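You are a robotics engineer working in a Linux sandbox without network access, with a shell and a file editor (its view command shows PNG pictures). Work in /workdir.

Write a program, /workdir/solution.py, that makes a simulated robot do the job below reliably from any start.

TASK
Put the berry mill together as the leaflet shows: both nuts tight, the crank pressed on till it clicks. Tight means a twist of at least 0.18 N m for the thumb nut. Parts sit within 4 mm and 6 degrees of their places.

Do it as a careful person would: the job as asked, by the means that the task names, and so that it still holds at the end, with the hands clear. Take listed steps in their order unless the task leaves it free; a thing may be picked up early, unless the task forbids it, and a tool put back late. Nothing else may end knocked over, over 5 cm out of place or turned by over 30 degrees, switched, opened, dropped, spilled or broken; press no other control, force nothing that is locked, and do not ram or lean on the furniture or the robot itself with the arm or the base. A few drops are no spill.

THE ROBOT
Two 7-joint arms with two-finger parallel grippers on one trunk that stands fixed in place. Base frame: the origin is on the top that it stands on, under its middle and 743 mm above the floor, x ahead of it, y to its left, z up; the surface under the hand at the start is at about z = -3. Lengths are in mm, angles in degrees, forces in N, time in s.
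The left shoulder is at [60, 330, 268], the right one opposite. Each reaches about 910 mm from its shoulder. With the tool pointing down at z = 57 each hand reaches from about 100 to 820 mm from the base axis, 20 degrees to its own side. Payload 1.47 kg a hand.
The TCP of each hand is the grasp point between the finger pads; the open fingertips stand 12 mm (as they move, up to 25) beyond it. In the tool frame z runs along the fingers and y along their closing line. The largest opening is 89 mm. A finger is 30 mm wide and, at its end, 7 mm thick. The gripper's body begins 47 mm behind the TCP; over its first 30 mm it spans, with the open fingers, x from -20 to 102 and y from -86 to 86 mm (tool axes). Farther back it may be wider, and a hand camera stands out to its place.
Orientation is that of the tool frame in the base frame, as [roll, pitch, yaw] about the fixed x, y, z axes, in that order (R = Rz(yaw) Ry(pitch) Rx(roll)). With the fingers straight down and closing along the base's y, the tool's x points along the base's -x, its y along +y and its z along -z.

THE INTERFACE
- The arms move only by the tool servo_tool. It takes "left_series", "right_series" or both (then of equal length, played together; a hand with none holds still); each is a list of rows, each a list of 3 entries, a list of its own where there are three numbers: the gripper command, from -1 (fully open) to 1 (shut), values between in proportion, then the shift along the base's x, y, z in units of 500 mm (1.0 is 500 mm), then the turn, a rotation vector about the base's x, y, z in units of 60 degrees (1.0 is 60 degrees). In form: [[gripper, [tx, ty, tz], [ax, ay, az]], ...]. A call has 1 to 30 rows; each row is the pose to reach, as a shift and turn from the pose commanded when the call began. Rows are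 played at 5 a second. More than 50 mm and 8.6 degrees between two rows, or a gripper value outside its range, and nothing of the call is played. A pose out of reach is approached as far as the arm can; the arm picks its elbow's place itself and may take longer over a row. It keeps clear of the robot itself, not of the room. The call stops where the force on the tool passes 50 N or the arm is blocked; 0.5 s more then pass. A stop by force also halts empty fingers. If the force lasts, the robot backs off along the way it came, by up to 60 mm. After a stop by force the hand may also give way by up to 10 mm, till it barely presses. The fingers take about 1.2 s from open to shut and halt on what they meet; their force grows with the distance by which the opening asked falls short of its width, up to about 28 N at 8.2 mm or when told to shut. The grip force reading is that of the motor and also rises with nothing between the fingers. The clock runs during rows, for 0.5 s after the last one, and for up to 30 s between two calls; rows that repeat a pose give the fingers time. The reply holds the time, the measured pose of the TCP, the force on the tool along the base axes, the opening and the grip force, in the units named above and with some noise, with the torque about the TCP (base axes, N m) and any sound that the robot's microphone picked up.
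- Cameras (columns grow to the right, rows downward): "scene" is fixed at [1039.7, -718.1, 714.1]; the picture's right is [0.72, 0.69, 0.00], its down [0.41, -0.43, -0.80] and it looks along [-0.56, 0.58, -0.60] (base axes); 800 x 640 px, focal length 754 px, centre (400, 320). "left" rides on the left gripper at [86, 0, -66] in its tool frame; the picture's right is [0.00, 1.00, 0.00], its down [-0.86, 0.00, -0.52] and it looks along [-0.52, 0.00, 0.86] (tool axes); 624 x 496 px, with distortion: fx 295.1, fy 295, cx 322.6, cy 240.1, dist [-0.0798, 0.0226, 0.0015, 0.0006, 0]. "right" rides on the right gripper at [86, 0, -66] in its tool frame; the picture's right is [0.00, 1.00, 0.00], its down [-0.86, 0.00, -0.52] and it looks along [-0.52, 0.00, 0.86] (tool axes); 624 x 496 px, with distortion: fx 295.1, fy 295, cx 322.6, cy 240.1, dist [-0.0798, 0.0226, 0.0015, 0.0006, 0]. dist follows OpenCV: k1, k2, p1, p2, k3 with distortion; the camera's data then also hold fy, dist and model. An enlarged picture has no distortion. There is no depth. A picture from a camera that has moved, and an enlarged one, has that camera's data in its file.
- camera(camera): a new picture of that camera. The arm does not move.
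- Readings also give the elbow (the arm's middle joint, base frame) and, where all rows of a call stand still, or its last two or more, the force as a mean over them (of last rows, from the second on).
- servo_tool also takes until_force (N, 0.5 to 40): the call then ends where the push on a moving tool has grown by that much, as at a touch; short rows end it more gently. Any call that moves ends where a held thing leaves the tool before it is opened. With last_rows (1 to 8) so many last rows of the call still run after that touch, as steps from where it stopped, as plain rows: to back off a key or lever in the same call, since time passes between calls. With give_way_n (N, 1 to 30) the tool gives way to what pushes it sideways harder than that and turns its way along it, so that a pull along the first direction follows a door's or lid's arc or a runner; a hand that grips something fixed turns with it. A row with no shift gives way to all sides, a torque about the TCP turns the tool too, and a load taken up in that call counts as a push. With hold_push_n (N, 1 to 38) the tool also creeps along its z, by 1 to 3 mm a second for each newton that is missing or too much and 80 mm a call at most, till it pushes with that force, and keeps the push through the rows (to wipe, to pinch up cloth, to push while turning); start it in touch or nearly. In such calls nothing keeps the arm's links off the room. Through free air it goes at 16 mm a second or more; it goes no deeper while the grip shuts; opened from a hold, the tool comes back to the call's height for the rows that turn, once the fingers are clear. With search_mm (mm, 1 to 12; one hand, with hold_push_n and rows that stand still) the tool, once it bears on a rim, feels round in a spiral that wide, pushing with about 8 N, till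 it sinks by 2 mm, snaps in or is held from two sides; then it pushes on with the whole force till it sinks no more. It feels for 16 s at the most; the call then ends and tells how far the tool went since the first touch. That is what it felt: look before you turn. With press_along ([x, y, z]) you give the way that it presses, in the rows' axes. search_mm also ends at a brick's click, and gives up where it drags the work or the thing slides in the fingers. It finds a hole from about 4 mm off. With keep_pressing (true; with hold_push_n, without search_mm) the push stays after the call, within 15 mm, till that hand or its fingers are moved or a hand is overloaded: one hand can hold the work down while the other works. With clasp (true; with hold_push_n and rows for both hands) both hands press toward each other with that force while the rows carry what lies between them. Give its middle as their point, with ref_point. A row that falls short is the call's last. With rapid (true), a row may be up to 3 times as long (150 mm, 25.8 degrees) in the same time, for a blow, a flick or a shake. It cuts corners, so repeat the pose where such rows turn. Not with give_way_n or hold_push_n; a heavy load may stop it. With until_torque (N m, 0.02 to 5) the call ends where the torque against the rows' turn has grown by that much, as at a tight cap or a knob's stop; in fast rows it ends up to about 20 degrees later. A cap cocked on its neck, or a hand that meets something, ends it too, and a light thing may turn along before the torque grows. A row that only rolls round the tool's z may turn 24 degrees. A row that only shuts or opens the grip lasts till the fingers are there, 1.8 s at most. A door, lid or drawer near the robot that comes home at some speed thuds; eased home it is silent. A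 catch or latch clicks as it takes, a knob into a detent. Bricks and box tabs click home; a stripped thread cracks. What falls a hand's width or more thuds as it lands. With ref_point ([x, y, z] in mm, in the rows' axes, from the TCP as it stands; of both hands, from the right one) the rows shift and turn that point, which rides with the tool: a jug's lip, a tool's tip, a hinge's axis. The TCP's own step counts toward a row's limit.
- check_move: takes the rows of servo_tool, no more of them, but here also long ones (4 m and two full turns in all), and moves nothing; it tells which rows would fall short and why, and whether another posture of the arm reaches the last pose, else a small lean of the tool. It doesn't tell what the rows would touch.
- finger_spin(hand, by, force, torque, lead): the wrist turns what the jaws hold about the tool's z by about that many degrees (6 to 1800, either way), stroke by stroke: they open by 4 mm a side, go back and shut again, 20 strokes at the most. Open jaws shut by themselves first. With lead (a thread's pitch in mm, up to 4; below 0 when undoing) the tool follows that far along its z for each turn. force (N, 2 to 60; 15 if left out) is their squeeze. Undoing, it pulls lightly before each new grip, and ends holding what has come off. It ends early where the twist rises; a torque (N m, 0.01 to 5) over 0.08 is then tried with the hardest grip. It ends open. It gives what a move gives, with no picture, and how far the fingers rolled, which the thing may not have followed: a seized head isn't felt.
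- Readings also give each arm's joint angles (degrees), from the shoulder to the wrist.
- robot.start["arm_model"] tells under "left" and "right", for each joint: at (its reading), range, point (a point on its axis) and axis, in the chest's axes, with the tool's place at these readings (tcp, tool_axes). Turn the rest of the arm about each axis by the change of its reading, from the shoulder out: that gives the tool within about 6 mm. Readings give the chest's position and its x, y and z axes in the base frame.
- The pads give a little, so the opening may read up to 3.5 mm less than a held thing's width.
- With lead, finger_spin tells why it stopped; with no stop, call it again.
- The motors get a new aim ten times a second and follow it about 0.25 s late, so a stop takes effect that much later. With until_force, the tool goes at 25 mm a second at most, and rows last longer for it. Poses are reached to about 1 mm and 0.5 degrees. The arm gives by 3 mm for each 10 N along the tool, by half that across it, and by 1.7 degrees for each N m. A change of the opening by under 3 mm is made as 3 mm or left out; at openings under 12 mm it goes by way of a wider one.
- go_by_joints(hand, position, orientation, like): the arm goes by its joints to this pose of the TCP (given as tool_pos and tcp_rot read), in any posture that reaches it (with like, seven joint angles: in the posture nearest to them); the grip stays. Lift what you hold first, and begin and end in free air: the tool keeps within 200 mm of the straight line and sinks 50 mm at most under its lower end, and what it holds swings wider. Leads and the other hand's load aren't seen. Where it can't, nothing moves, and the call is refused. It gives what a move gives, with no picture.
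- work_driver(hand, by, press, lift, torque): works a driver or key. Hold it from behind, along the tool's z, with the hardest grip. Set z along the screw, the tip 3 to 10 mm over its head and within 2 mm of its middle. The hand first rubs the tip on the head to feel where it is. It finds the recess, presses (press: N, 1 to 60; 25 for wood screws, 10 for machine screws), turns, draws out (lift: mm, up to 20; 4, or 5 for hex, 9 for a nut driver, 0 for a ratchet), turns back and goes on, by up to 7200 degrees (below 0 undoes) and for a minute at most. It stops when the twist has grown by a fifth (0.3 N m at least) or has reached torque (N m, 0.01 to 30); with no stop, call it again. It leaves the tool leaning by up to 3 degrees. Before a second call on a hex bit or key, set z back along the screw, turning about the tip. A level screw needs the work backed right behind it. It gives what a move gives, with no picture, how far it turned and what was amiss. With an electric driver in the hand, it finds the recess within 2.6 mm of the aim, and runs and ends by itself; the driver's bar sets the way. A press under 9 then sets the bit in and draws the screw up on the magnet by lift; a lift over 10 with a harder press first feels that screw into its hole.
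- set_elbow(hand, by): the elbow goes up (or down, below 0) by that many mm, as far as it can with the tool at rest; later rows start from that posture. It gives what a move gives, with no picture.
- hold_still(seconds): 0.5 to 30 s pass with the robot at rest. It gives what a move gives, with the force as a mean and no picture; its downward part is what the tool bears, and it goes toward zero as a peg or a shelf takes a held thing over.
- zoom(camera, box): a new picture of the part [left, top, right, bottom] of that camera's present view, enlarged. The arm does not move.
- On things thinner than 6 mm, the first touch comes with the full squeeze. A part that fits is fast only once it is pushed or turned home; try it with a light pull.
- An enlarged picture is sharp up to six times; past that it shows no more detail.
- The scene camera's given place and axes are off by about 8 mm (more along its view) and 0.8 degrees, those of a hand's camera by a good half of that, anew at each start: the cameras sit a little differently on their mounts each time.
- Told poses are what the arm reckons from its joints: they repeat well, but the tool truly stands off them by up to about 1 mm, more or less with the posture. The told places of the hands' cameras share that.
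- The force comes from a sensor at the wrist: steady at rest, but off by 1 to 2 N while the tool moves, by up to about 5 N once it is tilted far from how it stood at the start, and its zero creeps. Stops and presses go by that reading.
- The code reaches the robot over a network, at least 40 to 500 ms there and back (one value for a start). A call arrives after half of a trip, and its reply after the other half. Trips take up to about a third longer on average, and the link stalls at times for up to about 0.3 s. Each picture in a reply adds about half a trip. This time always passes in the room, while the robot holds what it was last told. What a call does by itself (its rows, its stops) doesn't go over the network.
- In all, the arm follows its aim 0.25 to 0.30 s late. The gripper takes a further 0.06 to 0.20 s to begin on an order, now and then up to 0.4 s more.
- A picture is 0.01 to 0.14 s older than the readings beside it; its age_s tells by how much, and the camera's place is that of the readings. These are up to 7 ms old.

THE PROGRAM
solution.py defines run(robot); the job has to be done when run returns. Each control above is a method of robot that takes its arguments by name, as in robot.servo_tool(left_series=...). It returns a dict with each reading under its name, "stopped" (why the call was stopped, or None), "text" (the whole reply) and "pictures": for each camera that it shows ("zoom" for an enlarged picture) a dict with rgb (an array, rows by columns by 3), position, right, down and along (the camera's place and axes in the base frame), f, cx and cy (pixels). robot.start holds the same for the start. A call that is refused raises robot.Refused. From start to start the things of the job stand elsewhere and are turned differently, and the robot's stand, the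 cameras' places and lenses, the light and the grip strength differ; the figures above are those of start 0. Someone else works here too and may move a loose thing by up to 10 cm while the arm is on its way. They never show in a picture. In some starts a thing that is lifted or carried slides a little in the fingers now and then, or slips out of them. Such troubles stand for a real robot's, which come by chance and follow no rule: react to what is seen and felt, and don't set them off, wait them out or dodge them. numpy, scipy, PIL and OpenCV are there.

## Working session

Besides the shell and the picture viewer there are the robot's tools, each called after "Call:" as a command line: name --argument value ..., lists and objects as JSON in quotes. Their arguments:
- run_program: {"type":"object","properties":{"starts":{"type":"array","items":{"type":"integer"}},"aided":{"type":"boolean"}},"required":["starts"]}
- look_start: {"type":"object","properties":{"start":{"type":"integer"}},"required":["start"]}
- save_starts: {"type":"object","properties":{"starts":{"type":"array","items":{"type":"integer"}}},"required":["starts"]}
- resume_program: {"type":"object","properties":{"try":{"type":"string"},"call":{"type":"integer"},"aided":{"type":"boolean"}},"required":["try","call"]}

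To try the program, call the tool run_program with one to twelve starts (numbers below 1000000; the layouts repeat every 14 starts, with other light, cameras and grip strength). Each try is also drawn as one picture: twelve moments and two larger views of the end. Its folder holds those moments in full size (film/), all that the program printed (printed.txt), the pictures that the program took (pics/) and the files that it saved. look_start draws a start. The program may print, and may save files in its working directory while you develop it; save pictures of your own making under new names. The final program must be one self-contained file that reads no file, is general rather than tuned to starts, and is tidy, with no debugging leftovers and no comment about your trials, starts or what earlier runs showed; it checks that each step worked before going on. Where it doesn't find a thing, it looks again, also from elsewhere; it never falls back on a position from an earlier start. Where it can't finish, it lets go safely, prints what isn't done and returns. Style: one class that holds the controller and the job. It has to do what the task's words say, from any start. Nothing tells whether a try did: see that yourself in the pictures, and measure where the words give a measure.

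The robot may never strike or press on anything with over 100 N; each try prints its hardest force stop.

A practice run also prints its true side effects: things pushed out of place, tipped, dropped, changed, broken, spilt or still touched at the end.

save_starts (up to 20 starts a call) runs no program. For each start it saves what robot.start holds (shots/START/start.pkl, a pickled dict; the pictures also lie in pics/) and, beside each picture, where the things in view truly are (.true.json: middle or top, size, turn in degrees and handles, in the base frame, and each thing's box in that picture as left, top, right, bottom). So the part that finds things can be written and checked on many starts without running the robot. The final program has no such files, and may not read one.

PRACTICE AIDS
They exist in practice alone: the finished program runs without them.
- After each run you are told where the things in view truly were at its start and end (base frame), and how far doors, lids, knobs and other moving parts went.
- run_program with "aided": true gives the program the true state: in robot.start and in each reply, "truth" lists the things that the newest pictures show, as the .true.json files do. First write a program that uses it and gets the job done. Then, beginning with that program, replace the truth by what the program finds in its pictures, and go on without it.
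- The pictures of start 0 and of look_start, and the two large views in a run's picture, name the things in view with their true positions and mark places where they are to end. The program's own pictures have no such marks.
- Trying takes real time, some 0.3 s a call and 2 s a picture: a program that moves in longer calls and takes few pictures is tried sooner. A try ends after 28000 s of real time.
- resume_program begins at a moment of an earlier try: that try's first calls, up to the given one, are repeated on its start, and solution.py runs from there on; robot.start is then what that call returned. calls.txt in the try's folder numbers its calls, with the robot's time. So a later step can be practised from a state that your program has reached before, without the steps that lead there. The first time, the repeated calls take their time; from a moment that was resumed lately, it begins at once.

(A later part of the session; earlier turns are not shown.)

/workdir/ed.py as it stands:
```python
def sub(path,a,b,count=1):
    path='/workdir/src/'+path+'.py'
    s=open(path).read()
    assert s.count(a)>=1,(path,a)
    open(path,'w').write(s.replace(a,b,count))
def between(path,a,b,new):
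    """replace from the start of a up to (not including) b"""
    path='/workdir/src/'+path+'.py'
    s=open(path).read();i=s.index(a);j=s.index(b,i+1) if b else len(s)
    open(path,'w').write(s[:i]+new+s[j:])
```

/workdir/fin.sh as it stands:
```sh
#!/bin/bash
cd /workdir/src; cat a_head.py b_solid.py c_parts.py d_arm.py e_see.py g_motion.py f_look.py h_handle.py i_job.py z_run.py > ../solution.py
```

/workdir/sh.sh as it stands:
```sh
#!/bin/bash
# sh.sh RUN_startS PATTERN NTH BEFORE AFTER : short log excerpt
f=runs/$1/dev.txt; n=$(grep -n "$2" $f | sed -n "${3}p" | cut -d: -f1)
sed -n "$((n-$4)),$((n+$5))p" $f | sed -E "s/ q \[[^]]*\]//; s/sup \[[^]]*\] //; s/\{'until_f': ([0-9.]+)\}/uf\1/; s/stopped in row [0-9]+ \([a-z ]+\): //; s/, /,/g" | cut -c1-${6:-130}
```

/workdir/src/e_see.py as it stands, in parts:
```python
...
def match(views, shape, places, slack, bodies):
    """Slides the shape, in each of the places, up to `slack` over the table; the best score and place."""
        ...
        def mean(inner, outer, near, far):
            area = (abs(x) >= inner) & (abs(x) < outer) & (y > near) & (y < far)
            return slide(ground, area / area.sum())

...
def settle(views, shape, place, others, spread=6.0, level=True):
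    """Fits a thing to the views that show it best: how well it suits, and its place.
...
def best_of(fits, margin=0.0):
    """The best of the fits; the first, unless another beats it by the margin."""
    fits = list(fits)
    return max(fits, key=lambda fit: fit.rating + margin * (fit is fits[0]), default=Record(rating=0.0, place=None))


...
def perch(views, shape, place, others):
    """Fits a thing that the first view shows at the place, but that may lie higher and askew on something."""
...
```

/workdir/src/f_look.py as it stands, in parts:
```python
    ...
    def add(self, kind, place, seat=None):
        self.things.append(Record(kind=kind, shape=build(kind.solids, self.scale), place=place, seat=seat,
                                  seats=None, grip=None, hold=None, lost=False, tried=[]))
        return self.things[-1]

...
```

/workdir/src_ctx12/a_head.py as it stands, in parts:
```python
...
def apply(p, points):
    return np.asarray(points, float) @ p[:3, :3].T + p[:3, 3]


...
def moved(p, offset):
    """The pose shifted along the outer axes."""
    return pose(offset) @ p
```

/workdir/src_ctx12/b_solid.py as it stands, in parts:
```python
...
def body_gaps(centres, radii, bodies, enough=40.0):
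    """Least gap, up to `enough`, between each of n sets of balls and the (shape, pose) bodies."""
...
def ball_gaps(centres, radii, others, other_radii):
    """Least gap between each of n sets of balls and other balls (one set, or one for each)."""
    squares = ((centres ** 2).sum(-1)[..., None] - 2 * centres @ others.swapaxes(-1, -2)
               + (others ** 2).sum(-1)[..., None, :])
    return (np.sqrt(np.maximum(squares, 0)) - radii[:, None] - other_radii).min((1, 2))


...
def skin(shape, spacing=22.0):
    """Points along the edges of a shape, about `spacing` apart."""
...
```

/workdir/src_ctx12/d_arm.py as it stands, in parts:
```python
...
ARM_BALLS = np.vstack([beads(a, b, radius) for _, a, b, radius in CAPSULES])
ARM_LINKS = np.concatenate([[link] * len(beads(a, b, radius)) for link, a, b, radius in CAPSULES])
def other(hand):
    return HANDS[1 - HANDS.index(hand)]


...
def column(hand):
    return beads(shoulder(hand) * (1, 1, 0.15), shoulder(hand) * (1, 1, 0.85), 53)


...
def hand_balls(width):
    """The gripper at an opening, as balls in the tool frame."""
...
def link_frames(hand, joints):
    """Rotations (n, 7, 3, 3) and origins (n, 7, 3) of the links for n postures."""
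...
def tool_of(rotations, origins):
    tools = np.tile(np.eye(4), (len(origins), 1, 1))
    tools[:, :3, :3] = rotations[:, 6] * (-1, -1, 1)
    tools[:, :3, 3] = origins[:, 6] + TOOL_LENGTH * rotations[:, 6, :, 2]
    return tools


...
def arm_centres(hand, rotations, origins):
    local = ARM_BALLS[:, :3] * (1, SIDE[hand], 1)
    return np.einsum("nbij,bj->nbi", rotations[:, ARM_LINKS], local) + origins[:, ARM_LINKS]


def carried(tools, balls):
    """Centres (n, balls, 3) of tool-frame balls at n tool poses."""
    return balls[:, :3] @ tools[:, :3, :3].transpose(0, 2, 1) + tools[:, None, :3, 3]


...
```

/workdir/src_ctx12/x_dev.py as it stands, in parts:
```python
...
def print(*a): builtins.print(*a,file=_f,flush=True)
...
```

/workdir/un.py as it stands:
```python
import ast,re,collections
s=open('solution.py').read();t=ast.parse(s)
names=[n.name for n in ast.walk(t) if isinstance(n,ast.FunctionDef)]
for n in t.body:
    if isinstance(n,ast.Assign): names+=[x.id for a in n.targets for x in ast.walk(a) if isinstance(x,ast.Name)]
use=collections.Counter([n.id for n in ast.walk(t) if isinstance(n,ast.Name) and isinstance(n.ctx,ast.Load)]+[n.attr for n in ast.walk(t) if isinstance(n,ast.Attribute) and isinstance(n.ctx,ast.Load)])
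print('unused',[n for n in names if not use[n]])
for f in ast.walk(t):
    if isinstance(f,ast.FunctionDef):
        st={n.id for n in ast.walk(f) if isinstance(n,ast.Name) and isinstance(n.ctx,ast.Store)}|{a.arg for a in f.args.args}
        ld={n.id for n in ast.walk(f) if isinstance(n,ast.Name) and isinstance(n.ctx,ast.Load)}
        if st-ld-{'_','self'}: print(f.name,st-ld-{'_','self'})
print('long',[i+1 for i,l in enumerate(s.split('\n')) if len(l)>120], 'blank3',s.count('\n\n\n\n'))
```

```bash
cd /workdir && python - <<'E'
from ed import *
between('e_see','def perch(','def fit_leaflet','''def perch(views, shape, place, others):
    """Fits a thing that the first view shows at the place, but that may lie higher and askew on something.
    A fit that sinks into other things counts for less."""
    def fitted(start, **freedom):
        fit = settle(views, shape, start, others, **freedom)
        fit.rating *= max(1 - 2 * np.mean(body_gaps(apply(fit.place, skin(shape))[:, None], [0.0], others) < -1), 0)
        return fit

    ray = views[0].place[:3, 3] - apply(place, shape.middle)
    fits = [fitted(moved(place, lift * ray / ray[2]), spread=10, level=False) for lift in (3, 10, 18, 30)]
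    return best_of([fitted(place), fitted(best_of(fits).place, spread=10, level=False)] + fits, 0.12)


''')
E
bash sh.sh 056_start3053 "SHORT FAIL" 1 22 1 170; grep -n "SHORT FAIL" runs/056_start3067/dev.txt | head -3;  bash sh.sh 056_start3067 "LAY pan" 1 0 32 150 | grep -v "^sight\|^neigh"
```

```text
 . 202 go_by   l [358.6,373.7,212.7] F [0.1,0.5,0.3] w 18.0  
 . 203 go_by   l [139.8,551.9,266.9] F [0.0,0.2,0.0] w 18.0  
 . 204 servo   r [140.9,-551.7,266.6] F [-0.1,-0.3,-0.1] w 40.0  
 . 205 go_by   r [400.9,-300.9,237.0] F [-0.2,-0.3,-0.2] w 40.0  
 . 206 go_by   r [141.8,102.1,159.9] F [-0.3,0.0,-0.2] w 40.0 DEV8 
begin right cost 4.6 open 38 z [ 0. -0. -1.]
neigh #45 [0.94,0.92]
sight #46 pan ok moved 0.8 0.2 agr [0.93 0.85] err [ 0.6 -1.  -1.4] yaw -0.2 tilt 0
 . 209 servo   r [141.0,102.0,98.5] F [-0.4,-0.2,0.1] w 40.0  
sight #47 pan ok moved 0.2 0.1 agr [0.94 0.73] err [ 0.5 -1.1 -1.5] yaw -0.2 tilt 0
 . 211 servo uf8  r [141.1,102.7,38.8] F [0.1,-0.1,-0.1] w 40.0  
sight #48 pan ok moved 0.2 0.1 agr [0.9  0.56] err [ 0.7 -1.2 -1.5] yaw -0.1 tilt 0
 . 213 servo   r [141.3,102.9,37.9] F [-0.2,-0.1,0.0] w 13.2  
 . 214 servo uf9  r [141.5,102.3,58.8] F [0.0,-0.2,-1.1] w 13.2  
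 . 215 servo   r [141.6,102.2,158.5] F [-0.1,-0.2,-1.2] w 13.2  
check_hold #49 pan ok moved 1.7 1.8 agr [0.9 0.6] err [ 0.7 -1.2 -1.7] yaw 0.2 tilt 2
 . 217 go_by   r [203.0,72.6,188.3] F [-0.1,-0.1,-1.2] w 13.2  
 . 218 go_by   r [231.4,233.6,128.2] F [0.0,-0.3,-1.2] w 13.2  
begin right cost 2.2 open 17 z [-0. -0. -1.]
sight #50 frame ok moved 0.0 0.0 agr [0. 0.] err [ 0.8  1.3 -1.1] yaw -0.1 tilt 0
check_hold #51 pan ok moved 6.7 4.8 agr [0.89 0.63] err [ 0.2  0.6 -1.7] yaw 0.6 tilt 6
 . 221 servo   r [229.9,233.0,93.6] F [-0.1,-0.3,-1.1] w 13.2  
SHORT FAIL right [22.5  2.8] [228. 234.  71.]
sight #52 frame ok moved 0.0 0.0 agr [0. 0.] err [ 0.8  1.3 -1.1] yaw -0.1 tilt 0
567:SHORT FAIL right [11.6  1.6] [401.  76. 109.]
LAY pan [181.  34.  -1.] [0. 0. 1.]
 . 191 go_by   l [233.1,26.2,150.2] F [-0.2,-0.6,-0.8] w 2.9  
begin left cost 2.0 open 7 z [ 0.  0. -1.]
 . 192 servo   l [234.2,25.9,102.8] F [-0.1,-0.6,-0.5] w 2.9  
 . 193 servo uf4  l [234.6,26.0,51.1] F [-0.1,-0.4,-0.8] w 2.9  
 . 194 servo uf3.0 STOP l [235.3,25.3,40.3] F [-0.4,0.2,1.2] w 2.9  ['touch']
 . 195 servo uf3.0 STOP l [234.9,25.1,40.2] F [-0.4,-0.5,0.1] w 2.9  ['touch']
 . 196 servo   l [235.0,25.1,40.1] F [-0.5,-0.4,0.7] w 18.1  
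 . 197 servo   l [234.8,25.4,100.6] F [-0.6,-0.4,0.2] w 18.1  
 . 199 go_by   l [258.5,28.8,129.6] F [0.1,-0.4,0.4] w 18.1  
 . 200 go_by   l [366.1,365.8,208.6] F [-0.2,-0.7,0.6] w 18.1  
 . 201 go_by   l [141.0,551.9,266.9] F [-0.1,-0.7,0.5] w 18.1  
 . 202 servo   r [140.8,-551.8,266.9] F [-0.4,-0.6,0.0] w 39.5  
 . 203 go_by   r [401.1,-302.0,237.2] F [-0.2,-0.7,0.3] w 39.5  
 . 204 go_by   r [143.6,101.9,159.7] F [-0.2,-0.5,0.1] w 39.5 DEV8 
begin right cost 4.5 open 38 z [ 0.  0. -1.]
 . 207 servo   r [143.6,101.4,100.0] F [-0.4,-0.1,0.0] w 39.5  
 . 209 servo uf8  r [144.5,101.2,39.7] F [-0.4,-0.1,0.1] w 39.5  
 . 211 servo   r [144.5,101.2,39.8] F [-0.5,-0.6,-0.2] w 13.1  
 . 212 servo uf9  r [144.4,101.6,59.2] F [-0.1,-0.4,-1.5] w 13.1  
 . 213 servo   r [144.8,102.0,159.6] F [-0.1,-0.1,-1.3] w 13.1  
check_hold #49 pan ok moved 1.3 0.3 agr [0.82 0.55] err [ 0.8  0.4 -1.4] yaw 0.2 tilt 0
 . 215 go_by   r [224.6,165.0,198.6] F [-0.6,-0.4,-1.2] w 13.1  
 . 216 go_by   r [230.7,231.5,128.3] F [-0.3,0.1,-1.2] w 13.1  
begin right cost 2.2 open 17 z [-0.    0.01 -1.  ]
check_hold #51 pan ok moved 1.1 0.3 agr [0.79 0.56] err [ 0.7  1.  -1.6] yaw 0.1 tilt 0
 . 219 servo   r [230.8,231.9,73.0] F [-0.3,-0.3,-1.0] w 13.1  
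```

```bash
cd /workdir && ./fin.sh && python un.py; wc solution.py; awk 'length>120' solution.py | wc -l; python -c "import solution" && cp solution.py final_v4.py && rm -rf src_ctx13 && cp -r src src_ctx13
```

```text
unused ['run', '__init__']
long [] blank3 0
  2384  15489 129035 solution.py
0
```

Call:
run_program --starts '[3080,3081,3082,3083,3084,3085,3086]'

```text
start 3080: the program ran to its end; ended at 1204 s after 464 calls; force stops 0; side effects: none; picture: runs/057_start3080/film.png
truly, at the start (base frame, mm): mill frame middle [406.0, 66.0, 64.0], turned -68.0 degrees; juice pan middle [608.0, -75.0, 14.0], turned 23.0 degrees; long-shafted roller middle [179.0, -104.0, 22.0], turned -105.0 degrees; short-shafted roller middle [183.0, -36.0, 22.0], turned -105.0 degrees; bearing cap middle [406.0, -130.0, 10.0], turned 32.0 degrees; bearing cap middle [146.0, 101.0, 10.0], turned -63.0 degrees; wooden hopper middle [829.0, -193.0, 39.0], turned -172.0 degrees; thumb nut middle [47.0, 247.0, 5.0], turned -119.0 degrees; thumb nut middle [201.0, 201.0, 5.0], turned 113.0 degrees; crank middle [664.0, 87.0, 8.0], turned -1.0 degrees; leaflet middle [367.0, 331.0, 130.0], turned -4.0 degrees; roller cradle middle [174.0, -70.0, 7.0], turned -15.0 degrees
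truly, at the end (base frame, mm): mill frame middle [405.0, 66.0, 64.0], turned -68.0 degrees; juice pan middle [387.0, 59.0, 28.0], turned -67.0 degrees; long-shafted roller middle [392.0, 47.0, 91.0], turned -158.0 degrees; short-shafted roller middle [423.0, 73.0, 91.0], turned 22.0 degrees; bearing cap middle [383.0, 119.0, 110.0], turned 113.0 degrees; bearing cap middle [427.0, 11.0, 110.0], turned -68.0 degrees; wooden hopper middle [405.0, 65.0, 133.0], turned -68.0 degrees; thumb nut middle [427.0, 12.0, 131.0], turned -126.0 degrees; thumb nut middle [383.0, 120.0, 131.0], turned 116.0 degrees; crank middle [431.0, -51.0, 61.0], turned 59.0 degrees
Trouble: the hopper is not where it was.
The mill is put together.

start 3081: the program ran to its end; ended at 1670 s after 798 calls; force stops 0; side effects: none; picture: runs/057_start3081/film.png
truly, at the start (base frame, mm): mill frame middle [244.0, 314.0, 67.0], turned -94.0 degrees; juice pan middle [155.0, 69.0, 16.0], turned -151.0 degrees; long-shafted roller middle [355.0, 517.0, 25.0], turned -163.0 degrees; short-shafted roller middle [417.0, 551.0, 25.0], turned -163.0 degrees; bearing cap middle [401.0, 161.0, 13.0], turned 166.0 degrees; bearing cap middle [106.0, 477.0, 13.0], turned 139.0 degrees; wooden hopper middle [286.0, -164.0, 42.0], turned 142.0 degrees; thumb nut middle [515.0, 546.0, 7.0], turned -178.0 degrees; thumb nut middle [399.0, 259.0, 7.0], turned 128.0 degrees; crank middle [546.0, 14.0, 10.0], turned -108.0 degrees; roller cradle middle [382.0, 540.0, 9.0], turned -73.0 degrees; leaflet middle [636.0, 297.0, 125.0], turned -89.0 degrees
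truly, at the end (base frame, mm): mill frame middle [444.0, 217.0, 67.0], turned -93.0 degrees; juice pan middle [425.0, 219.0, 30.0], turned -95.0 degrees; long-shafted roller middle [423.0, 206.0, 94.0], turned 176.0 degrees; short-shafted roller middle [463.0, 216.0, 94.0], turned -3.0 degrees; bearing cap middle [447.0, 275.0, 114.0], turned -93.0 degrees; bearing cap middle [440.0, 158.0, 114.0], turned 87.0 degrees; wooden hopper middle [443.0, 217.0, 137.0], turned 86.0 degrees; thumb nut middle [447.0, 276.0, 134.0], turned 0.0 degrees; thumb nut middle [440.0, 159.0, 134.0], turned -164.0 degrees; crank middle [416.0, 100.0, 64.0], turned -2.0 degrees; roller cradle middle [382.0, 540.0, 9.0], turned -73.0 degrees
Trouble: the pan has slipped out of the fingers.
Trouble: the pan does not go into its seat.
Trouble: the pan does not go into its seat.
Trouble: the pan has slipped out of the fingers.
Trouble: the pan has slipped out of the fingers.
Trouble: the pan is not in its seat.
Trouble: no hand finds a free way to the work.
Trouble: the nut has been moved.
The mill is put together.

start 3082: the program ran to its end; ended at 1139 s after 479 calls; force stops 0; side effects: none; picture: runs/057_start3082/film.png
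truly, at the start (base frame, mm): mill frame middle [482.0, -92.0, 63.0], turned 94.0 degrees; juice pan middle [342.0, 125.0, 10.0], turned -15.0 degrees; long-shafted roller middle [755.0, 60.0, 19.0], turned 53.0 degrees; short-shafted roller middle [723.0, -6.0, 19.0], turned 53.0 degrees; bearing cap middle [668.0, -223.0, 6.0], turned 8.0 degrees; bearing cap middle [749.0, -132.0, 6.0], turned 136.0 degrees; wooden hopper middle [136.0, 7.0, 37.0], turned 175.0 degrees; thumb nut middle [649.0, -309.0, 1.0], turned 115.0 degrees; thumb nut middle [676.0, -134.0, 1.0], turned 77.0 degrees; crank middle [270.0, -92.0, 4.0], turned 169.0 degrees; leaflet middle [535.0, -443.0, 118.0], turned 175.0 degrees
truly, at the end (base frame, mm): mill frame middle [482.0, -92.0, 63.0], turned 94.0 degrees; juice pan middle [500.0, -90.0, 25.0], turned 94.0 degrees; long-shafted roller middle [502.0, -78.0, 92.0], turned 5.0 degrees; short-shafted roller middle [462.0, -94.0, 92.0], turned -176.0 degrees; bearing cap middle [487.0, -153.0, 112.0], turned -85.0 degrees; bearing cap middle [478.0, -30.0, 112.0], turned 94.0 degrees; wooden hopper middle [482.0, -93.0, 137.0], turned 94.0 degrees; thumb nut middle [487.0, -154.0, 134.0], turned -96.0 degrees; thumb nut middle [478.0, -31.0, 134.0], turned -107.0 degrees; crank middle [493.0, 34.0, 60.0], turned -174.0 degrees
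Trouble: the pan has slipped out of the fingers.
Trouble: the cap has slipped out of the fingers.
The mill is put together.

start 3083: the program ran to its end; ended at 1067 s after 433 calls; force stops 0; side effects: none; picture: runs/057_start3083/film.png
truly, at the start (base frame, mm): mill frame middle [427.0, 68.0, 59.0], turned 50.0 degrees; juice pan middle [138.0, 161.0, 9.0], turned 24.0 degrees; long-shafted roller middle [545.0, 431.0, 18.0], turned 154.0 degrees; short-shafted roller middle [612.0, 414.0, 18.0], turned 154.0 degrees; bearing cap middle [553.0, 212.0, 5.0], turned 30.0 degrees; bearing cap middle [313.0, 350.0, 5.0], turned -37.0 degrees; wooden hopper middle [95.0, -130.0, 35.0], turned -169.0 degrees; thumb nut middle [571.0, 563.0, 0.0], turned -45.0 degrees; thumb nut middle [689.0, 211.0, 0.0], turned -51.0 degrees; crank middle [229.0, -34.0, 3.0], turned -125.0 degrees; roller cradle middle [580.0, 430.0, 2.0], turned -116.0 degrees; leaflet middle [725.0, 39.0, 118.0], turned -134.0 degrees
truly, at the end (base frame, mm): mill frame middle [378.0, 111.0, 59.0], turned 46.0 degrees; juice pan middle [389.0, 98.0, 23.0], turned 46.0 degrees; long-shafted roller middle [400.0, 106.0, 87.0], turned -44.0 degrees; short-shafted roller middle [364.0, 124.0, 87.0], turned 136.0 degrees; bearing cap middle [337.0, 68.0, 106.0], turned 46.0 degrees; bearing cap middle [419.0, 153.0, 106.0], turned -134.0 degrees; wooden hopper middle [378.0, 111.0, 129.0], turned -134.0 degrees; thumb nut middle [337.0, 68.0, 127.0], turned -41.0 degrees; thumb nut middle [418.0, 153.0, 127.0], turned -22.0 degrees; crank middle [474.0, 182.0, 56.0], turned -48.0 degrees
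The mill is put together.

start 3084: the program ran to its end; ended at 1110 s after 451 calls; force stops 0; side effects: none; picture: runs/057_start3084/film.png
truly, at the start (base frame, mm): mill frame middle [390.0, -177.0, 69.0], turned 30.0 degrees; juice pan middle [418.0, -416.0, 16.0], turned -27.0 degrees; long-shafted roller middle [140.0, -88.0, 25.0], turned -114.0 degrees; short-shafted roller middle [155.0, -17.0, 25.0], turned -114.0 degrees; bearing cap middle [317.0, 168.0, 13.0], turned -113.0 degrees; bearing cap middle [271.0, -2.0, 13.0], turned 38.0 degrees; wooden hopper middle [565.0, -656.0, 43.0], turned -133.0 degrees; thumb nut middle [292.0, 54.0, 7.0], turned -59.0 degrees; thumb nut middle [218.0, 144.0, 7.0], turned -16.0 degrees; crank middle [511.0, -287.0, 10.0], turned -54.0 degrees; leaflet middle [648.0, -6.0, 129.0], turned -45.0 degrees
truly, at the end (base frame, mm): mill frame middle [390.0, -176.0, 69.0], turned 30.0 degrees; juice pan middle [397.0, -192.0, 31.0], turned 31.0 degrees; long-shafted roller middle [411.0, -188.0, 97.0], turned -60.0 degrees; short-shafted roller middle [379.0, -158.0, 97.0], turned 120.0 degrees; bearing cap middle [443.0, -145.0, 117.0], turned -150.0 degrees; bearing cap middle [338.0, -207.0, 117.0], turned 30.0 degrees; wooden hopper middle [391.0, -176.0, 141.0], turned -150.0 degrees; thumb nut middle [337.0, -207.0, 138.0], turned -6.0 degrees; thumb nut middle [442.0, -146.0, 138.0], turned 32.0 degrees; crank middle [506.0, -133.0, 66.0], turned 121.0 degrees
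Trouble: the pan has slipped out of the fingers.
Trouble: the nut is not where it was.
The mill is put together.

start 3085: the program ran to its end; ended at 1182 s after 483 calls; force stops 0; side effects: none; picture: runs/057_start3085/film.png
truly, at the start (base frame, mm): mill frame middle [481.0, 83.0, 67.0], turned -165.0 degrees; juice pan middle [638.0, -198.0, 14.0], turned 61.0 degrees; long-shafted roller middle [237.0, -124.0, 23.0], turned -78.0 degrees; short-shafted roller middle [207.0, -57.0, 23.0], turned -78.0 degrees; bearing cap middle [474.0, -147.0, 10.0], turned -91.0 degrees; bearing cap middle [211.0, 90.0, 10.0], turned 61.0 degrees; wooden hopper middle [900.0, 121.0, 41.0], turned -137.0 degrees; thumb nut middle [424.0, 221.0, 5.0], turned -57.0 degrees; thumb nut middle [280.0, 162.0, 5.0], turned 53.0 degrees; crank middle [695.0, 223.0, 8.0], turned 5.0 degrees; leaflet middle [411.0, 362.0, 134.0], turned 2.0 degrees; roller cradle middle [215.0, -94.0, 7.0], turned 12.0 degrees
truly, at the end (base frame, mm): mill frame middle [568.0, 47.0, 67.0], turned -158.0 degrees; juice pan middle [562.0, 63.0, 29.0], turned -158.0 degrees; long-shafted roller middle [548.0, 61.0, 96.0], turned 112.0 degrees; short-shafted roller middle [577.0, 28.0, 96.0], turned -68.0 degrees; bearing cap middle [626.0, 70.0, 116.0], turned -158.0 degrees; bearing cap middle [511.0, 23.0, 116.0], turned 23.0 degrees; wooden hopper middle [568.0, 46.0, 141.0], turned -158.0 degrees; thumb nut middle [625.0, 70.0, 138.0], turned -114.0 degrees; thumb nut middle [511.0, 23.0, 138.0], turned -140.0 degrees; crank middle [445.0, 19.0, 64.0], turned 109.0 degrees
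Trouble: the pan is not where it was.
The mill is put together.

start 3086: the program ran to its end; ended at 1212 s after 439 calls; force stops 0; side effects: none; picture: runs/057_start3086/film.png
truly, at the start (base frame, mm): mill frame middle [319.0, 249.0, 61.0], turned 177.0 degrees; juice pan middle [176.0, -64.0, 8.0], turned -81.0 degrees; long-shafted roller middle [215.0, 503.0, 17.0], turned 167.0 degrees; short-shafted roller middle [288.0, 501.0, 17.0], turned 167.0 degrees; bearing cap middle [552.0, 439.0, 4.0], turned -122.0 degrees; bearing cap middle [101.0, 147.0, 4.0], turned -169.0 degrees; wooden hopper middle [427.0, -263.0, 35.0], turned 88.0 degrees; thumb nut middle [312.0, 390.0, -1.0], turned -174.0 degrees; thumb nut middle [410.0, 447.0, -1.0], turned 15.0 degrees; crank middle [383.0, -45.0, 1.0], turned -59.0 degrees; roller cradle middle [251.0, 509.0, 0.0], turned -103.0 degrees; leaflet middle [568.0, 132.0, 131.0], turned -87.0 degrees
truly, at the end (base frame, mm): mill frame middle [320.0, 249.0, 61.0], turned 177.0 degrees; juice pan middle [321.0, 266.0, 23.0], turned 176.0 degrees; long-shafted roller middle [308.0, 270.0, 89.0], turned 87.0 degrees; short-shafted roller middle [318.0, 228.0, 89.0], turned 86.0 degrees; bearing cap middle [382.0, 245.0, 109.0], turned 175.0 degrees; bearing cap middle [258.0, 252.0, 109.0], turned 175.0 degrees; wooden hopper middle [321.0, 249.0, 133.0], turned -3.0 degrees; thumb nut middle [259.0, 252.0, 130.0], turned 138.0 degrees; thumb nut middle [381.0, 245.0, 130.0], turned 6.0 degrees; crank middle [198.0, 276.0, 58.0], turned -80.0 degrees; roller cradle middle [253.0, 509.0, 0.0], turned -104.0 degrees
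Trouble: the pan is not where it was.
The mill is put together.
```

```bash
cd /workdir && cat endchk.py && python endchk.py <<'E'
3080: frame 405 66 64 -68; pan 387 59 28; L 392 47 91; S 423 73 91; cap 383 119 110; cap 427 11 110; hop 405 65 133; nut 427 12 131; nut 383 120 131; cr 431 -51 61
3081: frame 444 217 67 -93; pan 425 219 30; L 423 206 94; S 463 216 94; cap 447 275 114; cap 440 158 114; hop 443 217 137; nut 447 276 134; nut 440 159 134; cr 416 100 64
3082: frame 482 -92 63 94; pan 500 -90 25; L 502 -78 92; S 462 -94 92; cap 487 -153 112; cap 478 -30 112; hop 482 -93 137; nut 487 -154 134; nut 478 -31 134; cr 493 34 60
3083: frame 378 111 59 46; pan 389 98 23; L 400 106 87; S 364 124 87; cap 337 68 106; cap 419 153 106; hop 378 111 129; nut 337 68 127; nut 418 153 127; cr 474 182 56
3084: frame 390 -176 69 30; pan 397 -192 31; L 411 -188 97; S 379 -158 97; cap 443 -145 117; cap 338 -207 117; hop 391 -176 141; nut 337 -207 138; nut 442 -146 138; cr 506 -133 66
3085: frame 568 47 67 -158; pan 562 63 29; L 548 61 96; S 577 28 96; cap 626 70 116; cap 511 23 116; hop 568 46 141; nut 625 70 138; nut 511 23 138; cr 445 19 64
3086: frame 320 249 61 177; pan 321 266 23; L 308 270 89; S 318 228 89; cap 382 245 109; cap 258 252 109; hop 321 249 133; nut 259 252 130; nut 381 245 130; cr 198 276 58
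E
head -c 600 runs/057_start3081/calls.txt; ls runs/057_start3081 runs/057_start3081/pics | head -12
```

```text
# usage: lines "start: name x y z yaw; ..." on stdin ; frame first
import sys,numpy as np
for line in sys.stdin:
    if not line.strip(): continue
    s,rest=line.split(':');it=[p.split() for p in rest.split(';')]
    f=np.array(it[0][1:],float);a=np.radians(f[3]);R=np.array([[np.cos(a),np.sin(a),0],[-np.sin(a),np.cos(a),0],[0,0,1]])
    print(s,' '.join(f"{p[0]}{np.round(R@(np.array(p[1:4],float)-f[:3])).astype(int).tolist()}".replace(' ','')+(f"y{(float(p[4])-f[3]+45)%90-45:.0f}" if len(p)>4 else '') for p in it[1:]))
3080 pan[0,-19,-36] L[13,-19,27] S[0,19,27] cap[-57,-1,46] cap[59,0,46] hop[1,0,69] nut[58,0,67] nut[-58,0,67] cr[118,-20,-3]
3081 pan[-1,-19,-37] L[12,-20,27] S[0,19,27] cap[-58,0,47] cap[59,-1,47] hop[0,-1,70] nut[-59,0,67] nut[58,-1,67] cr[118,-22,-3]
3082 pan[1,-18,-38] L[13,-21,29] S[-1,20,29] cap[-61,-1,49] cap[62,0,49] hop[-1,0,74] nut[-62,-1,71] nut[61,0,71] cr[125,-20,-3]
3083 pan[-2,-17,-36] L[12,-19,28] S[0,19,28] cap[-59,0,47] cap[59,0,47] hop[0,0,70] nut[-59,0,68] nut[58,0,68] cr[118,-20,-3]
3084 pan[-2,-17,-38] L[12,-21,28] S[-1,21,28] cap[61,0,48] cap[-61,-1,48] hop[1,0,72] nut[-61,0,69] nut[60,0,69] cr[122,-21,-3]
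3085 pan[0,-17,-38] L[13,-20,29] S[-1,21,29] cap[-62,0,49] cap[62,1,49] hop[0,1,74] nut[-61,0,71] nut[62,1,71] cr[125,-20,-3]
3086 pan[0,-17,-38] L[13,-20,28] S[1,21,28] cap[-62,1,48] cap[62,0,48] hop[-1,0,72] nut[61,0,69] nut[-61,1,69] cr[123,-21,-3]
1 0.1 s zoom
2 0.3 s zoom
3 0.6 s zoom
4 5.4 s go_by_joints
5 8.8 s go_by_joints
6 9.0 s zoom
7 11.8 s go_by_joints
8 11.9 s zoom
9 15.4 s go_by_joints
10 15.5 s zoom
11 18.4 s go_by_joints
12 20.5 s go_by_joints
13 22.6 s go_by_joints
14 22.7 s zoom
15 25.1 s go_by_joints
16 25.2 s zoom
17 28.4 s go_by_joints
18 28.6 s zoom
19 35.5 s go_by_joints
20 35.6 s zoom
21 35.8 s zoom
22 38.2 s go_by_joints
23 38.4 s zoom
24 38.6 s zoom
25 40.4 s go_by_joints
26 40.6 s zoom
27 40.8 s zoom
28 42.6 s go_by_joints
29 44.5 s go_by_joints
30 44.6 s zoom
31 44.8 s zoom
32 47.0 s go_by_joints
33 49.1 s go_byruns/057_start3081:
calls.txt
film
film.png
pics
printed.txt
solution.py

runs/057_start3081/pics:
000_left.json
000_left.png
000_right.json
```

View /workdir/runs/057_start3081/film.png

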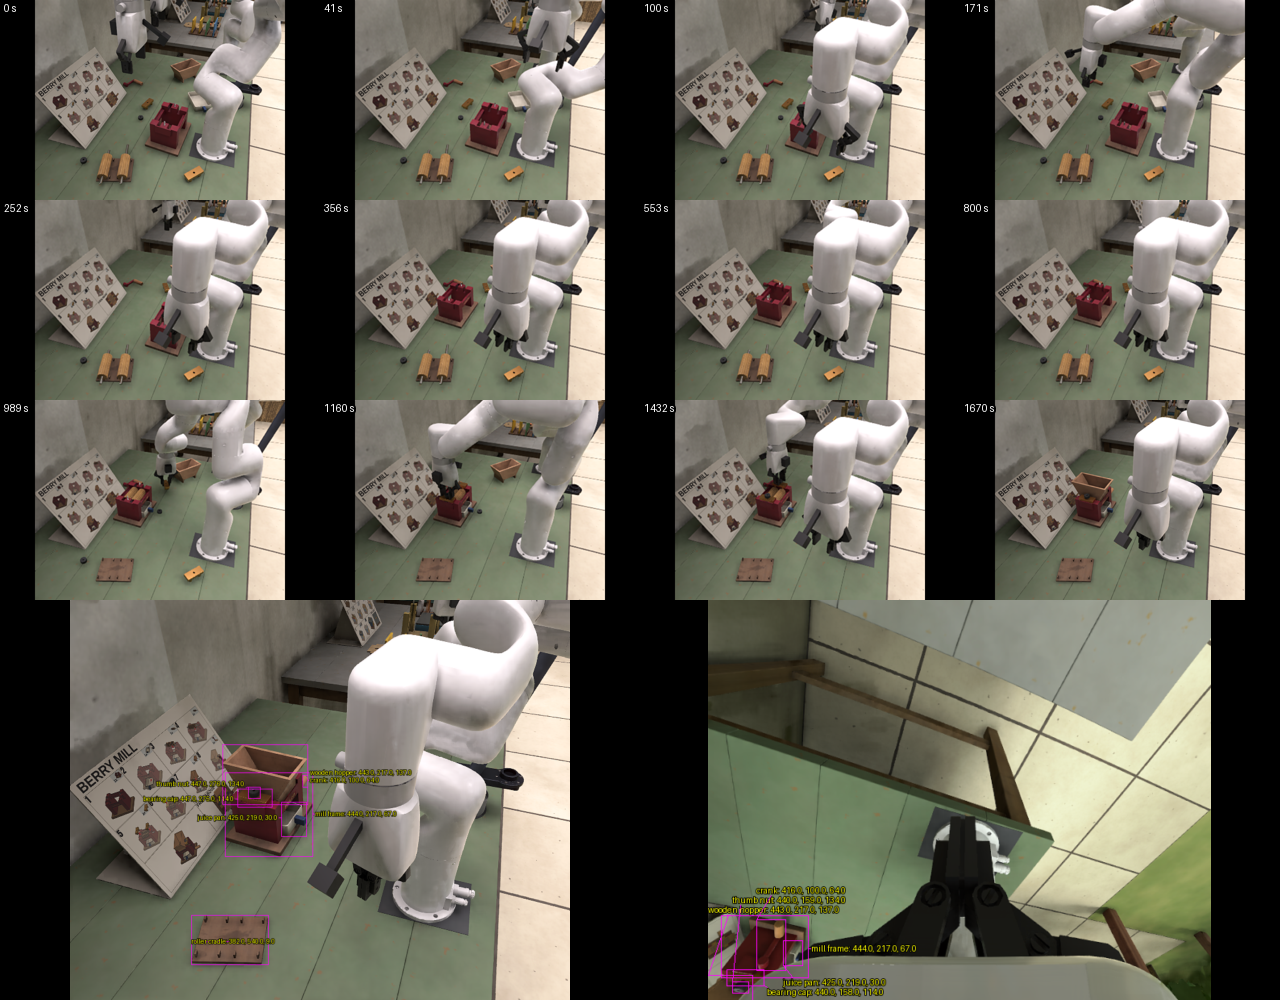

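```bash
cd /workdir && export OMP_NUM_THREADS=1 && sed -n 1,75p src/d_arm.py && cat > t103.py <<'E'
import sys,re,glob
exec(open('final_v4.py').read())
def comp(hand,q,w,qo,wo):
    fr=link_frames(hand,q);arm,radii=arm_centres(hand,*fr),ARM_BALLS[:,3];balls=hand_balls(w);ends=carried(tool_of(*fr),balls)
    o=other(hand);fo=link_frames(o,qo);oa=np.c_[arm_centres(o,*fo)[0],radii];oc=column(o);own=column(hand);b=hand_balls(wo);oe=np.c_[carried(tool_of(*fo),b)[0],b[:,3]]
    g=lambda a,r,p: round(float(ball_gaps(a,r,p[:,:3],p[:,3])[0]))
    fore=ARM_LINKS>=3
    return dict(aC=g(arm,radii,oc),aA=g(arm,radii,oa),eC=g(ends,balls[:,3],oc),eA=g(ends,balls[:,3],oa),eE=g(ends,balls[:,3],oe),eO=g(ends,balls[:,3],own),fO=g(arm[:,fore],radii[fore],own),
      eS=round(float(ball_gaps(ends,balls[:,3],arm[:,ARM_LINKS<4],radii[ARM_LINKS<4])[0])),aS=round(float(ball_gaps(arm[:,ARM_LINKS>3],radii[ARM_LINKS>3],arm[:,ARM_LINKS<2],radii[ARM_LINKS<2])[0])))
ok=[];bad=[]
for f in sorted(glob.glob('runs/0[3-5]*/dev.txt')):
    Q={};W={};last=None;seen=set();L=open(f).read().splitlines()
    for i,l in enumerate(L):
        m=re.match(r' \. (\d+) (\w+) .*?\b([lr]) \[([^\]]*)\] F .* w ([0-9.]+) q \[([^\]]*)\]',l)
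        if m:
            h='left' if m[3]=='l' else 'right';Q[h]=np.array(m[6].split(','),float);W[h]=float(m[5])
            if len(Q)==2 and m[2]=='servo':
                k=(h,tuple((Q[h]/3).round()))
                short=i+1<len(L) and L[i+1].startswith('SHORT FAIL')
                if (k,short) in seen: continue
                seen.add((k,short));c=comp(h,Q[h],W[h],Q[other(h)],W[other(h)])
                (bad if short else ok).append((f[5:-8],m[1],h,m[4],Q[h],c,L[i+1][:40] if short else ''))
for b in bad: print(b[0],b[1],b[2][0],b[3],b[4].astype(int).tolist(),{k:v for k,v in b[5].items() if v<60},b[6][15:])
for k in ok[0][5]:
    v=np.sort([o[5][k] for o in ok]);print(k,v[:14],(v<30).sum(),(v<40).sum(),len(v))
E
python t103.py
```

```text
# -------------------------------------------------------------------- arms

SIDE = {"left": -1.0, "right": 1.0}
LINKS = np.array([(0, 0, 0), (0, 0, 0), (0, 0, 293), (52.5, 0, 0), (-77.5, 0, 342.5), (0, 0, 0), (-76, 0, 97)])
TOOL_LENGTH = 149.8
WRIST, FULL_STRETCH = 247.0, 722.0  # the wrist lies so far behind the TCP, and at most so far from the shoulder
LOWEST = np.array([-167.0, -108, -167, 30, -167, -86, -167])
HIGHEST = np.array([167.0, 110, 167, 174, 167, 168, 167])
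JOINT_WEIGHTS = np.array([1.0, 1.0, 0.7, 0.7, 0.4, 0.4, 0.2])
WIDEST = 89.0
CAMERA_MOUNT = pose((86, 0, -66), np.array([[0, -0.8552, -0.5183], [1, 0, 0], [0, -0.5183, 0.8552]]))
# The right arm's links as capsules (link, one end, other end, radius); the left is its mirror image.
CAPSULES = [
    (0, (0, -15, 0), (0, 80, 0), 53), (1, (0, 85, 0), (0, 75, 125), 49), (1, (0, 60, 130), (0, 0, 135), 51),
    (1, (0, 0, 170), (0, 0, 210), 48), (2, (15, 5, -50), (52, 15, 0), 49), (2, (52, -25, 0), (52, -62, 0), 47),
    (3, (-20, -65, 20), (-77, -65, 85), 44), (3, (-77, -30, 88), (-77, 0, 90), 45),
    (3, (-77, 0, 125), (-77, 0, 200), 44), (4, (0, -30, -110), (0, -60, -75), 36),
    (4, (0, -60, -40), (0, -58, 0), 39), (5, (0, -20, 0), (0, 15, 0), 45), (5, (-40, 0, 10), (-76, 0, 0), 45),
    (5, (-76, 0, 30), (-76, 0, 55), 43)]


def beads(a, b, radius, spacing=35):
    """Balls (x, y, z, radius) strung from a to b."""
    count = int(np.ceil(np.linalg.norm(np.subtract(a, b)) / spacing)) + 1
    return np.c_[np.linspace(a, b, count), np.full(count, radius)]


ARM_BALLS = np.vstack([beads(a, b, radius) for _, a, b, radius in CAPSULES])
ARM_LINKS = np.concatenate([[link] * len(beads(a, b, radius)) for link, a, b, radius in CAPSULES])


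def other(hand):
    return HANDS[1 - HANDS.index(hand)]


def shoulder(hand):
    return np.array([60.0, -330.0 * SIDE[hand], 268.0])


def column(hand):
    return beads(shoulder(hand) * (1, 1, 0.15), shoulder(hand) * (1, 1, 0.85), 53)


def fingertip(width):
    """How far the fingertips stand beyond the TCP at an opening."""
    return np.sqrt(56.0 ** 2 - (width / 2 - 7.5) ** 2) - 30.0


def hand_balls(width):
    """The gripper at an opening, as balls in the tool frame."""
    tip, pad = fingertip(width), width / 2
    knuckle = [np.interp(width, (0, 44, WIDEST), values) for values in ((44, 64, 77), (-43, -51, -68))]
    half = [(x, pad + 3.5, tip - 3.5, 3.5) for x in (-12.5, -4, 4, 12.5)]
    half += [(x, pad + 7, tip - back, 7) for x in (-9, 9) for back in (15, 27, 39)]
    half += [(x, pad + 12, tip - 46, 9) for x in (-6, 6)]
    half += [(0, pad + 24, tip - 57, 9), (0, *knuckle, 9)]
    half += [(x, y, -60, 14) for x in (-12, 12) for y in (12, 38)]
    half += [(0, 23, -92, 31), (0, 16, -130, 38), (0, 44, -169, 13), (-44, 6, -94, 17), (-44, 6, -112, 17)]
    centre = [(0, 0, -166, 41), (94, 0, -84, 21), (72, 0, -100, 9), (55, 0, -112, 9)]
    return np.vstack([half, np.array(half) * (1, -1, 1, 1), centre])


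def link_frames(hand, joints):
    """Rotations (n, 7, 3, 3) and origins (n, 7, 3) of the links for n postures."""
    angles = np.radians(np.atleast_2d(joints))
    rotations, origins = np.empty((len(angles), 7, 3, 3)), np.empty((len(angles), 7, 3))
    rotation, origin = np.tile(np.eye(3), (len(angles), 1, 1)), shoulder(hand)
    for i in range(7):
        origin = origin + rotation @ LINKS[i]
        a, b, angle = (2, 0, angles[:, i]) if i % 2 else (0, 1, angles[:, i] * SIDE[hand])
        cos, sin = np.cos(angle)[:, None], np.sin(angle)[:, None]
        rotation[:, :, a], rotation[:, :, b] = (cos * rotation[:, :, a] + sin * rotation[:, :, b],
                                                cos * rotation[:, :, b] - sin * rotation[:, :, a])
        rotations[:, i], origins[:, i] = rotation, origin
    return rotations, origins
031_start140 285 r 48.1, 240.5, 38.3 [71, 30, 12, 120, -83, 1, -106] {'aA': 32, 'eC': 11, 'eA': 36} t [12.4  0.3] [ 47. 240. 
031_start140 336 r 57.7, 226.8, 32.6 [72, 46, 5, 134, -32, -58, -3] {'eC': 17, 'eA': 51} t [11.6  0.4] [ 54. 236. 
031_start140 367 l 49.7, 238.3, 34.2 [88, -4, 4, 166, 2, 63, 1] {'eO': 11}  [16.3  0.1] [ 50. 235.  
031_start140 414 l 60.9, 224.7, 34.9 [8, 30, 58, 152, -15, 75, -155] {'eO': 20, 'eS': 50}  [15.   0.5] [ 55. 236.  
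031_start140 433 r 44.8, 233.9, 51.8 [52, 31, 36, 122, -88, 15, -100] {'aA': 29, 'eC': 22, 'eA': 30} t [24.6  0.5] [ 47. 246. 
031_start140 467 r 61.8, 224.7, 35.8 [66, 47, 6, 131, -44, -55, -1] {'eC': 19, 'eA': 56} t [17.3  0.1] [ 55. 238. 
031_start140 487 r 48.0, 241.8, 32.8 [52, 36, 35, 119, -92, 15, -100] {'aA': 32, 'eC': 15, 'eA': 39} t [13.1  0.8] [ 47. 242. 
031_start142 528 l 491.2, 46.3, 198.1 [32, 10, 2, 110, 0, 59, 127] {}  [8.4 0.8] [492.  54. 196
031_start144 407 l 508.3, -133.4, 201.0 [45, 37, 1, 69, 1, 74, 75] {}  [19.7  1.8] [ 524. -121.
031_start149 222 l 246.8, -28.6, 105.1 [62, 0, 0, 140, 0, 42, 44] {}  [8.7 1.8] [250. -33. 112
031_start149 224 l 251.4, -34.3, 182.6 [62, -8, 1, 134, 0, 54, 45] {}  [8.4 1.7] [248. -30. 176
037_start140 293 r 46.3, 241.1, 31.6 [51, 36, 39, 119, -94, 22, -92] {'aA': 29, 'eC': 9, 'eA': 34} t [18.7  0.7] [ 45. 240. 
037_start156 558 l 488.9, 40.6, 110.1 [32, 17, 2, 116, 0, 46, 128] {}  [14.   0.9] [492.  54. 1
037_start186 528 l 505.5, -135.1, 110.4 [45, 41, 1, 78, 1, 62, 74] {}  [20.   2.2] [ 522. -123.
039_start201 63 l -40.2, 25.5, 783.6 [96, -5, -24, 40, 56, 116, 74] {}  [11.4  2.2] [-43.  36. 7
042_start2814 435 r 431.4, -57.7, 107.3 [28, 8, 8, 129, 0, 42, 103] {} t [15.5  1.5] [438. -71. 
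046_start2807 597 r 472.9, 183.6, 103.8 [44, 46, 3, 72, 15, 64, -2] {} t [11.4  2.1] [483. 184. 
046_start2816 440 l 490.3, 43.2, 110.2 [32, 17, 2, 116, 0, 46, 127] {}  [10.5  1.2] [492.  53. 1
046_start2818 430 l 506.3, -136.1, 110.8 [45, 42, 1, 77, 1, 62, 74] {}  [20.4  2.2] [ 522. -123.
048_start2822 469 r 627.0, -250.7, 100.9 [1, 30, 2, 97, 16, 57, -14] {} t [10.3  2.3] [ 635. -252
048_start2830 433 l 491.4, 44.4, 108.8 [31, 17, 3, 116, -1, 46, 127] {}  [10.7  1.1] [493.  55. 1
048_start2832 406 l 513.6, -129.5, 112.0 [45, 41, 1, 78, 0, 61, 75] {}  [10.5  0.9] [ 522. -124.
050_start2830 449 l 489.4, 45.6, 109.8 [30, 16, 3, 117, 0, 46, 127] {}  [10.8  1.3] [491.  56. 1
050_start2833 86 l 460.2, 40.4, 107.5 [27, 14, 9, 120, -3, 47, -36] {}  [11.8  1.4] [470.  41. 1
050_start2833 88 l 470.9, 41.4, 184.4 [26, 8, 9, 114, -2, 57, -38] {}  [10.4  1.7] [463.  40. 1
050_start2833 482 l 389.0, 45.8, 113.4 [34, 2, 7, 135, -1, 42, -117] {'aA': 44}  [12.   1.4] [379.  40. 1
050_start2839 425 r 399.1, -30.0, 111.1 [36, 6, 6, 131, -1, 42, -127] {} t [11.8  1.3] [389. -25. 
050_start2842 343 l 53.5, 227.2, 39.6 [78, -4, 3, 164, 7, 65, 4] {'eO': 19}  [13.9  0.3] [ 50. 237.  
050_start2842 359 r 47.3, 239.7, 33.5 [45, 39, 46, 120, -96, 26, -92] {'aA': 33, 'eC': 16, 'eA': 39} t [17.9  0.7] [ 46. 240. 
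050_start2844 469 l 491.0, 44.6, 110.1 [32, 17, 2, 117, 0, 46, 127] {}  [10.1  1.2] [493.  54. 1
051_start2845 453 l 539.8, 69.7, 96.9 [26, 24, 2, 107, 2, 50, 56] {}  [18.3  2.5] [553.  82. 1
051_start2846 441 l 505.0, -134.9, 110.8 [45, 41, 1, 78, 0, 62, 75] {}  [20.7  1.8] [ 522. -123.
055_start3034 427 l 75.9, 234.7, 91.9 [146, -12, 2, 170, -22, 81, 85] {'eO': 18}  [12.7  0.6] [ 75. 237. 1
055_start3035 509 r 403.0, -32.4, 110.4 [37, 6, 4, 132, -2, 41, -127] {} t [15.4  2.3] [389. -26. 
055_start3049 462 r 411.1, -33.1, 112.0 [34, 7, 7, 130, -2, 42, -127] {'aA': 59} t [16.5  1.8] [397. -26. 
056_start3053 221 r 229.9, 233.0, 93.6 [74, 30, 0, 99, -5, 50, 82] {'aA': 11, 'eA': 17} t [22.5  2.8] [228. 234. 
056_start3067 543 r 398.1, 86.0, 113.3 [50, 19, 1, 113, 0, 46, 145] {} t [11.6  1.6] [401.  76. 
aC [80 83 84 84 84 85 85 85 86 86 87 88 88 89] 0 0 9723
aA [11 11 11 12 12 13 13 14 15 16 17 18 18 20] 44 115 9723
eC [13 15 17 18 19 20 23 37 42 42 43 43 44 44] 7 8 9723
eA [10 15 17 17 20 20 21 21 22 25 26 28 29 29] 14 68 9723
eE [74 75 76 77 78 79 80 80 80 82 82 82 82 83] 0 0 9723
eO [15 15 15 16 19 23 25 25 26 29 33 34 34 34] 10 17 9723
fO [48 48 49 50 60 63 64 65 70 70 70 70 73 73] 0 0 9723
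eS [47 55 55 55 57 58 58 58 60 60 60 65 68 68] 0 0 9723
aS [33 33 34 34 34 35 37 43 44 45 45 47 47 47] 0 7 9723
```

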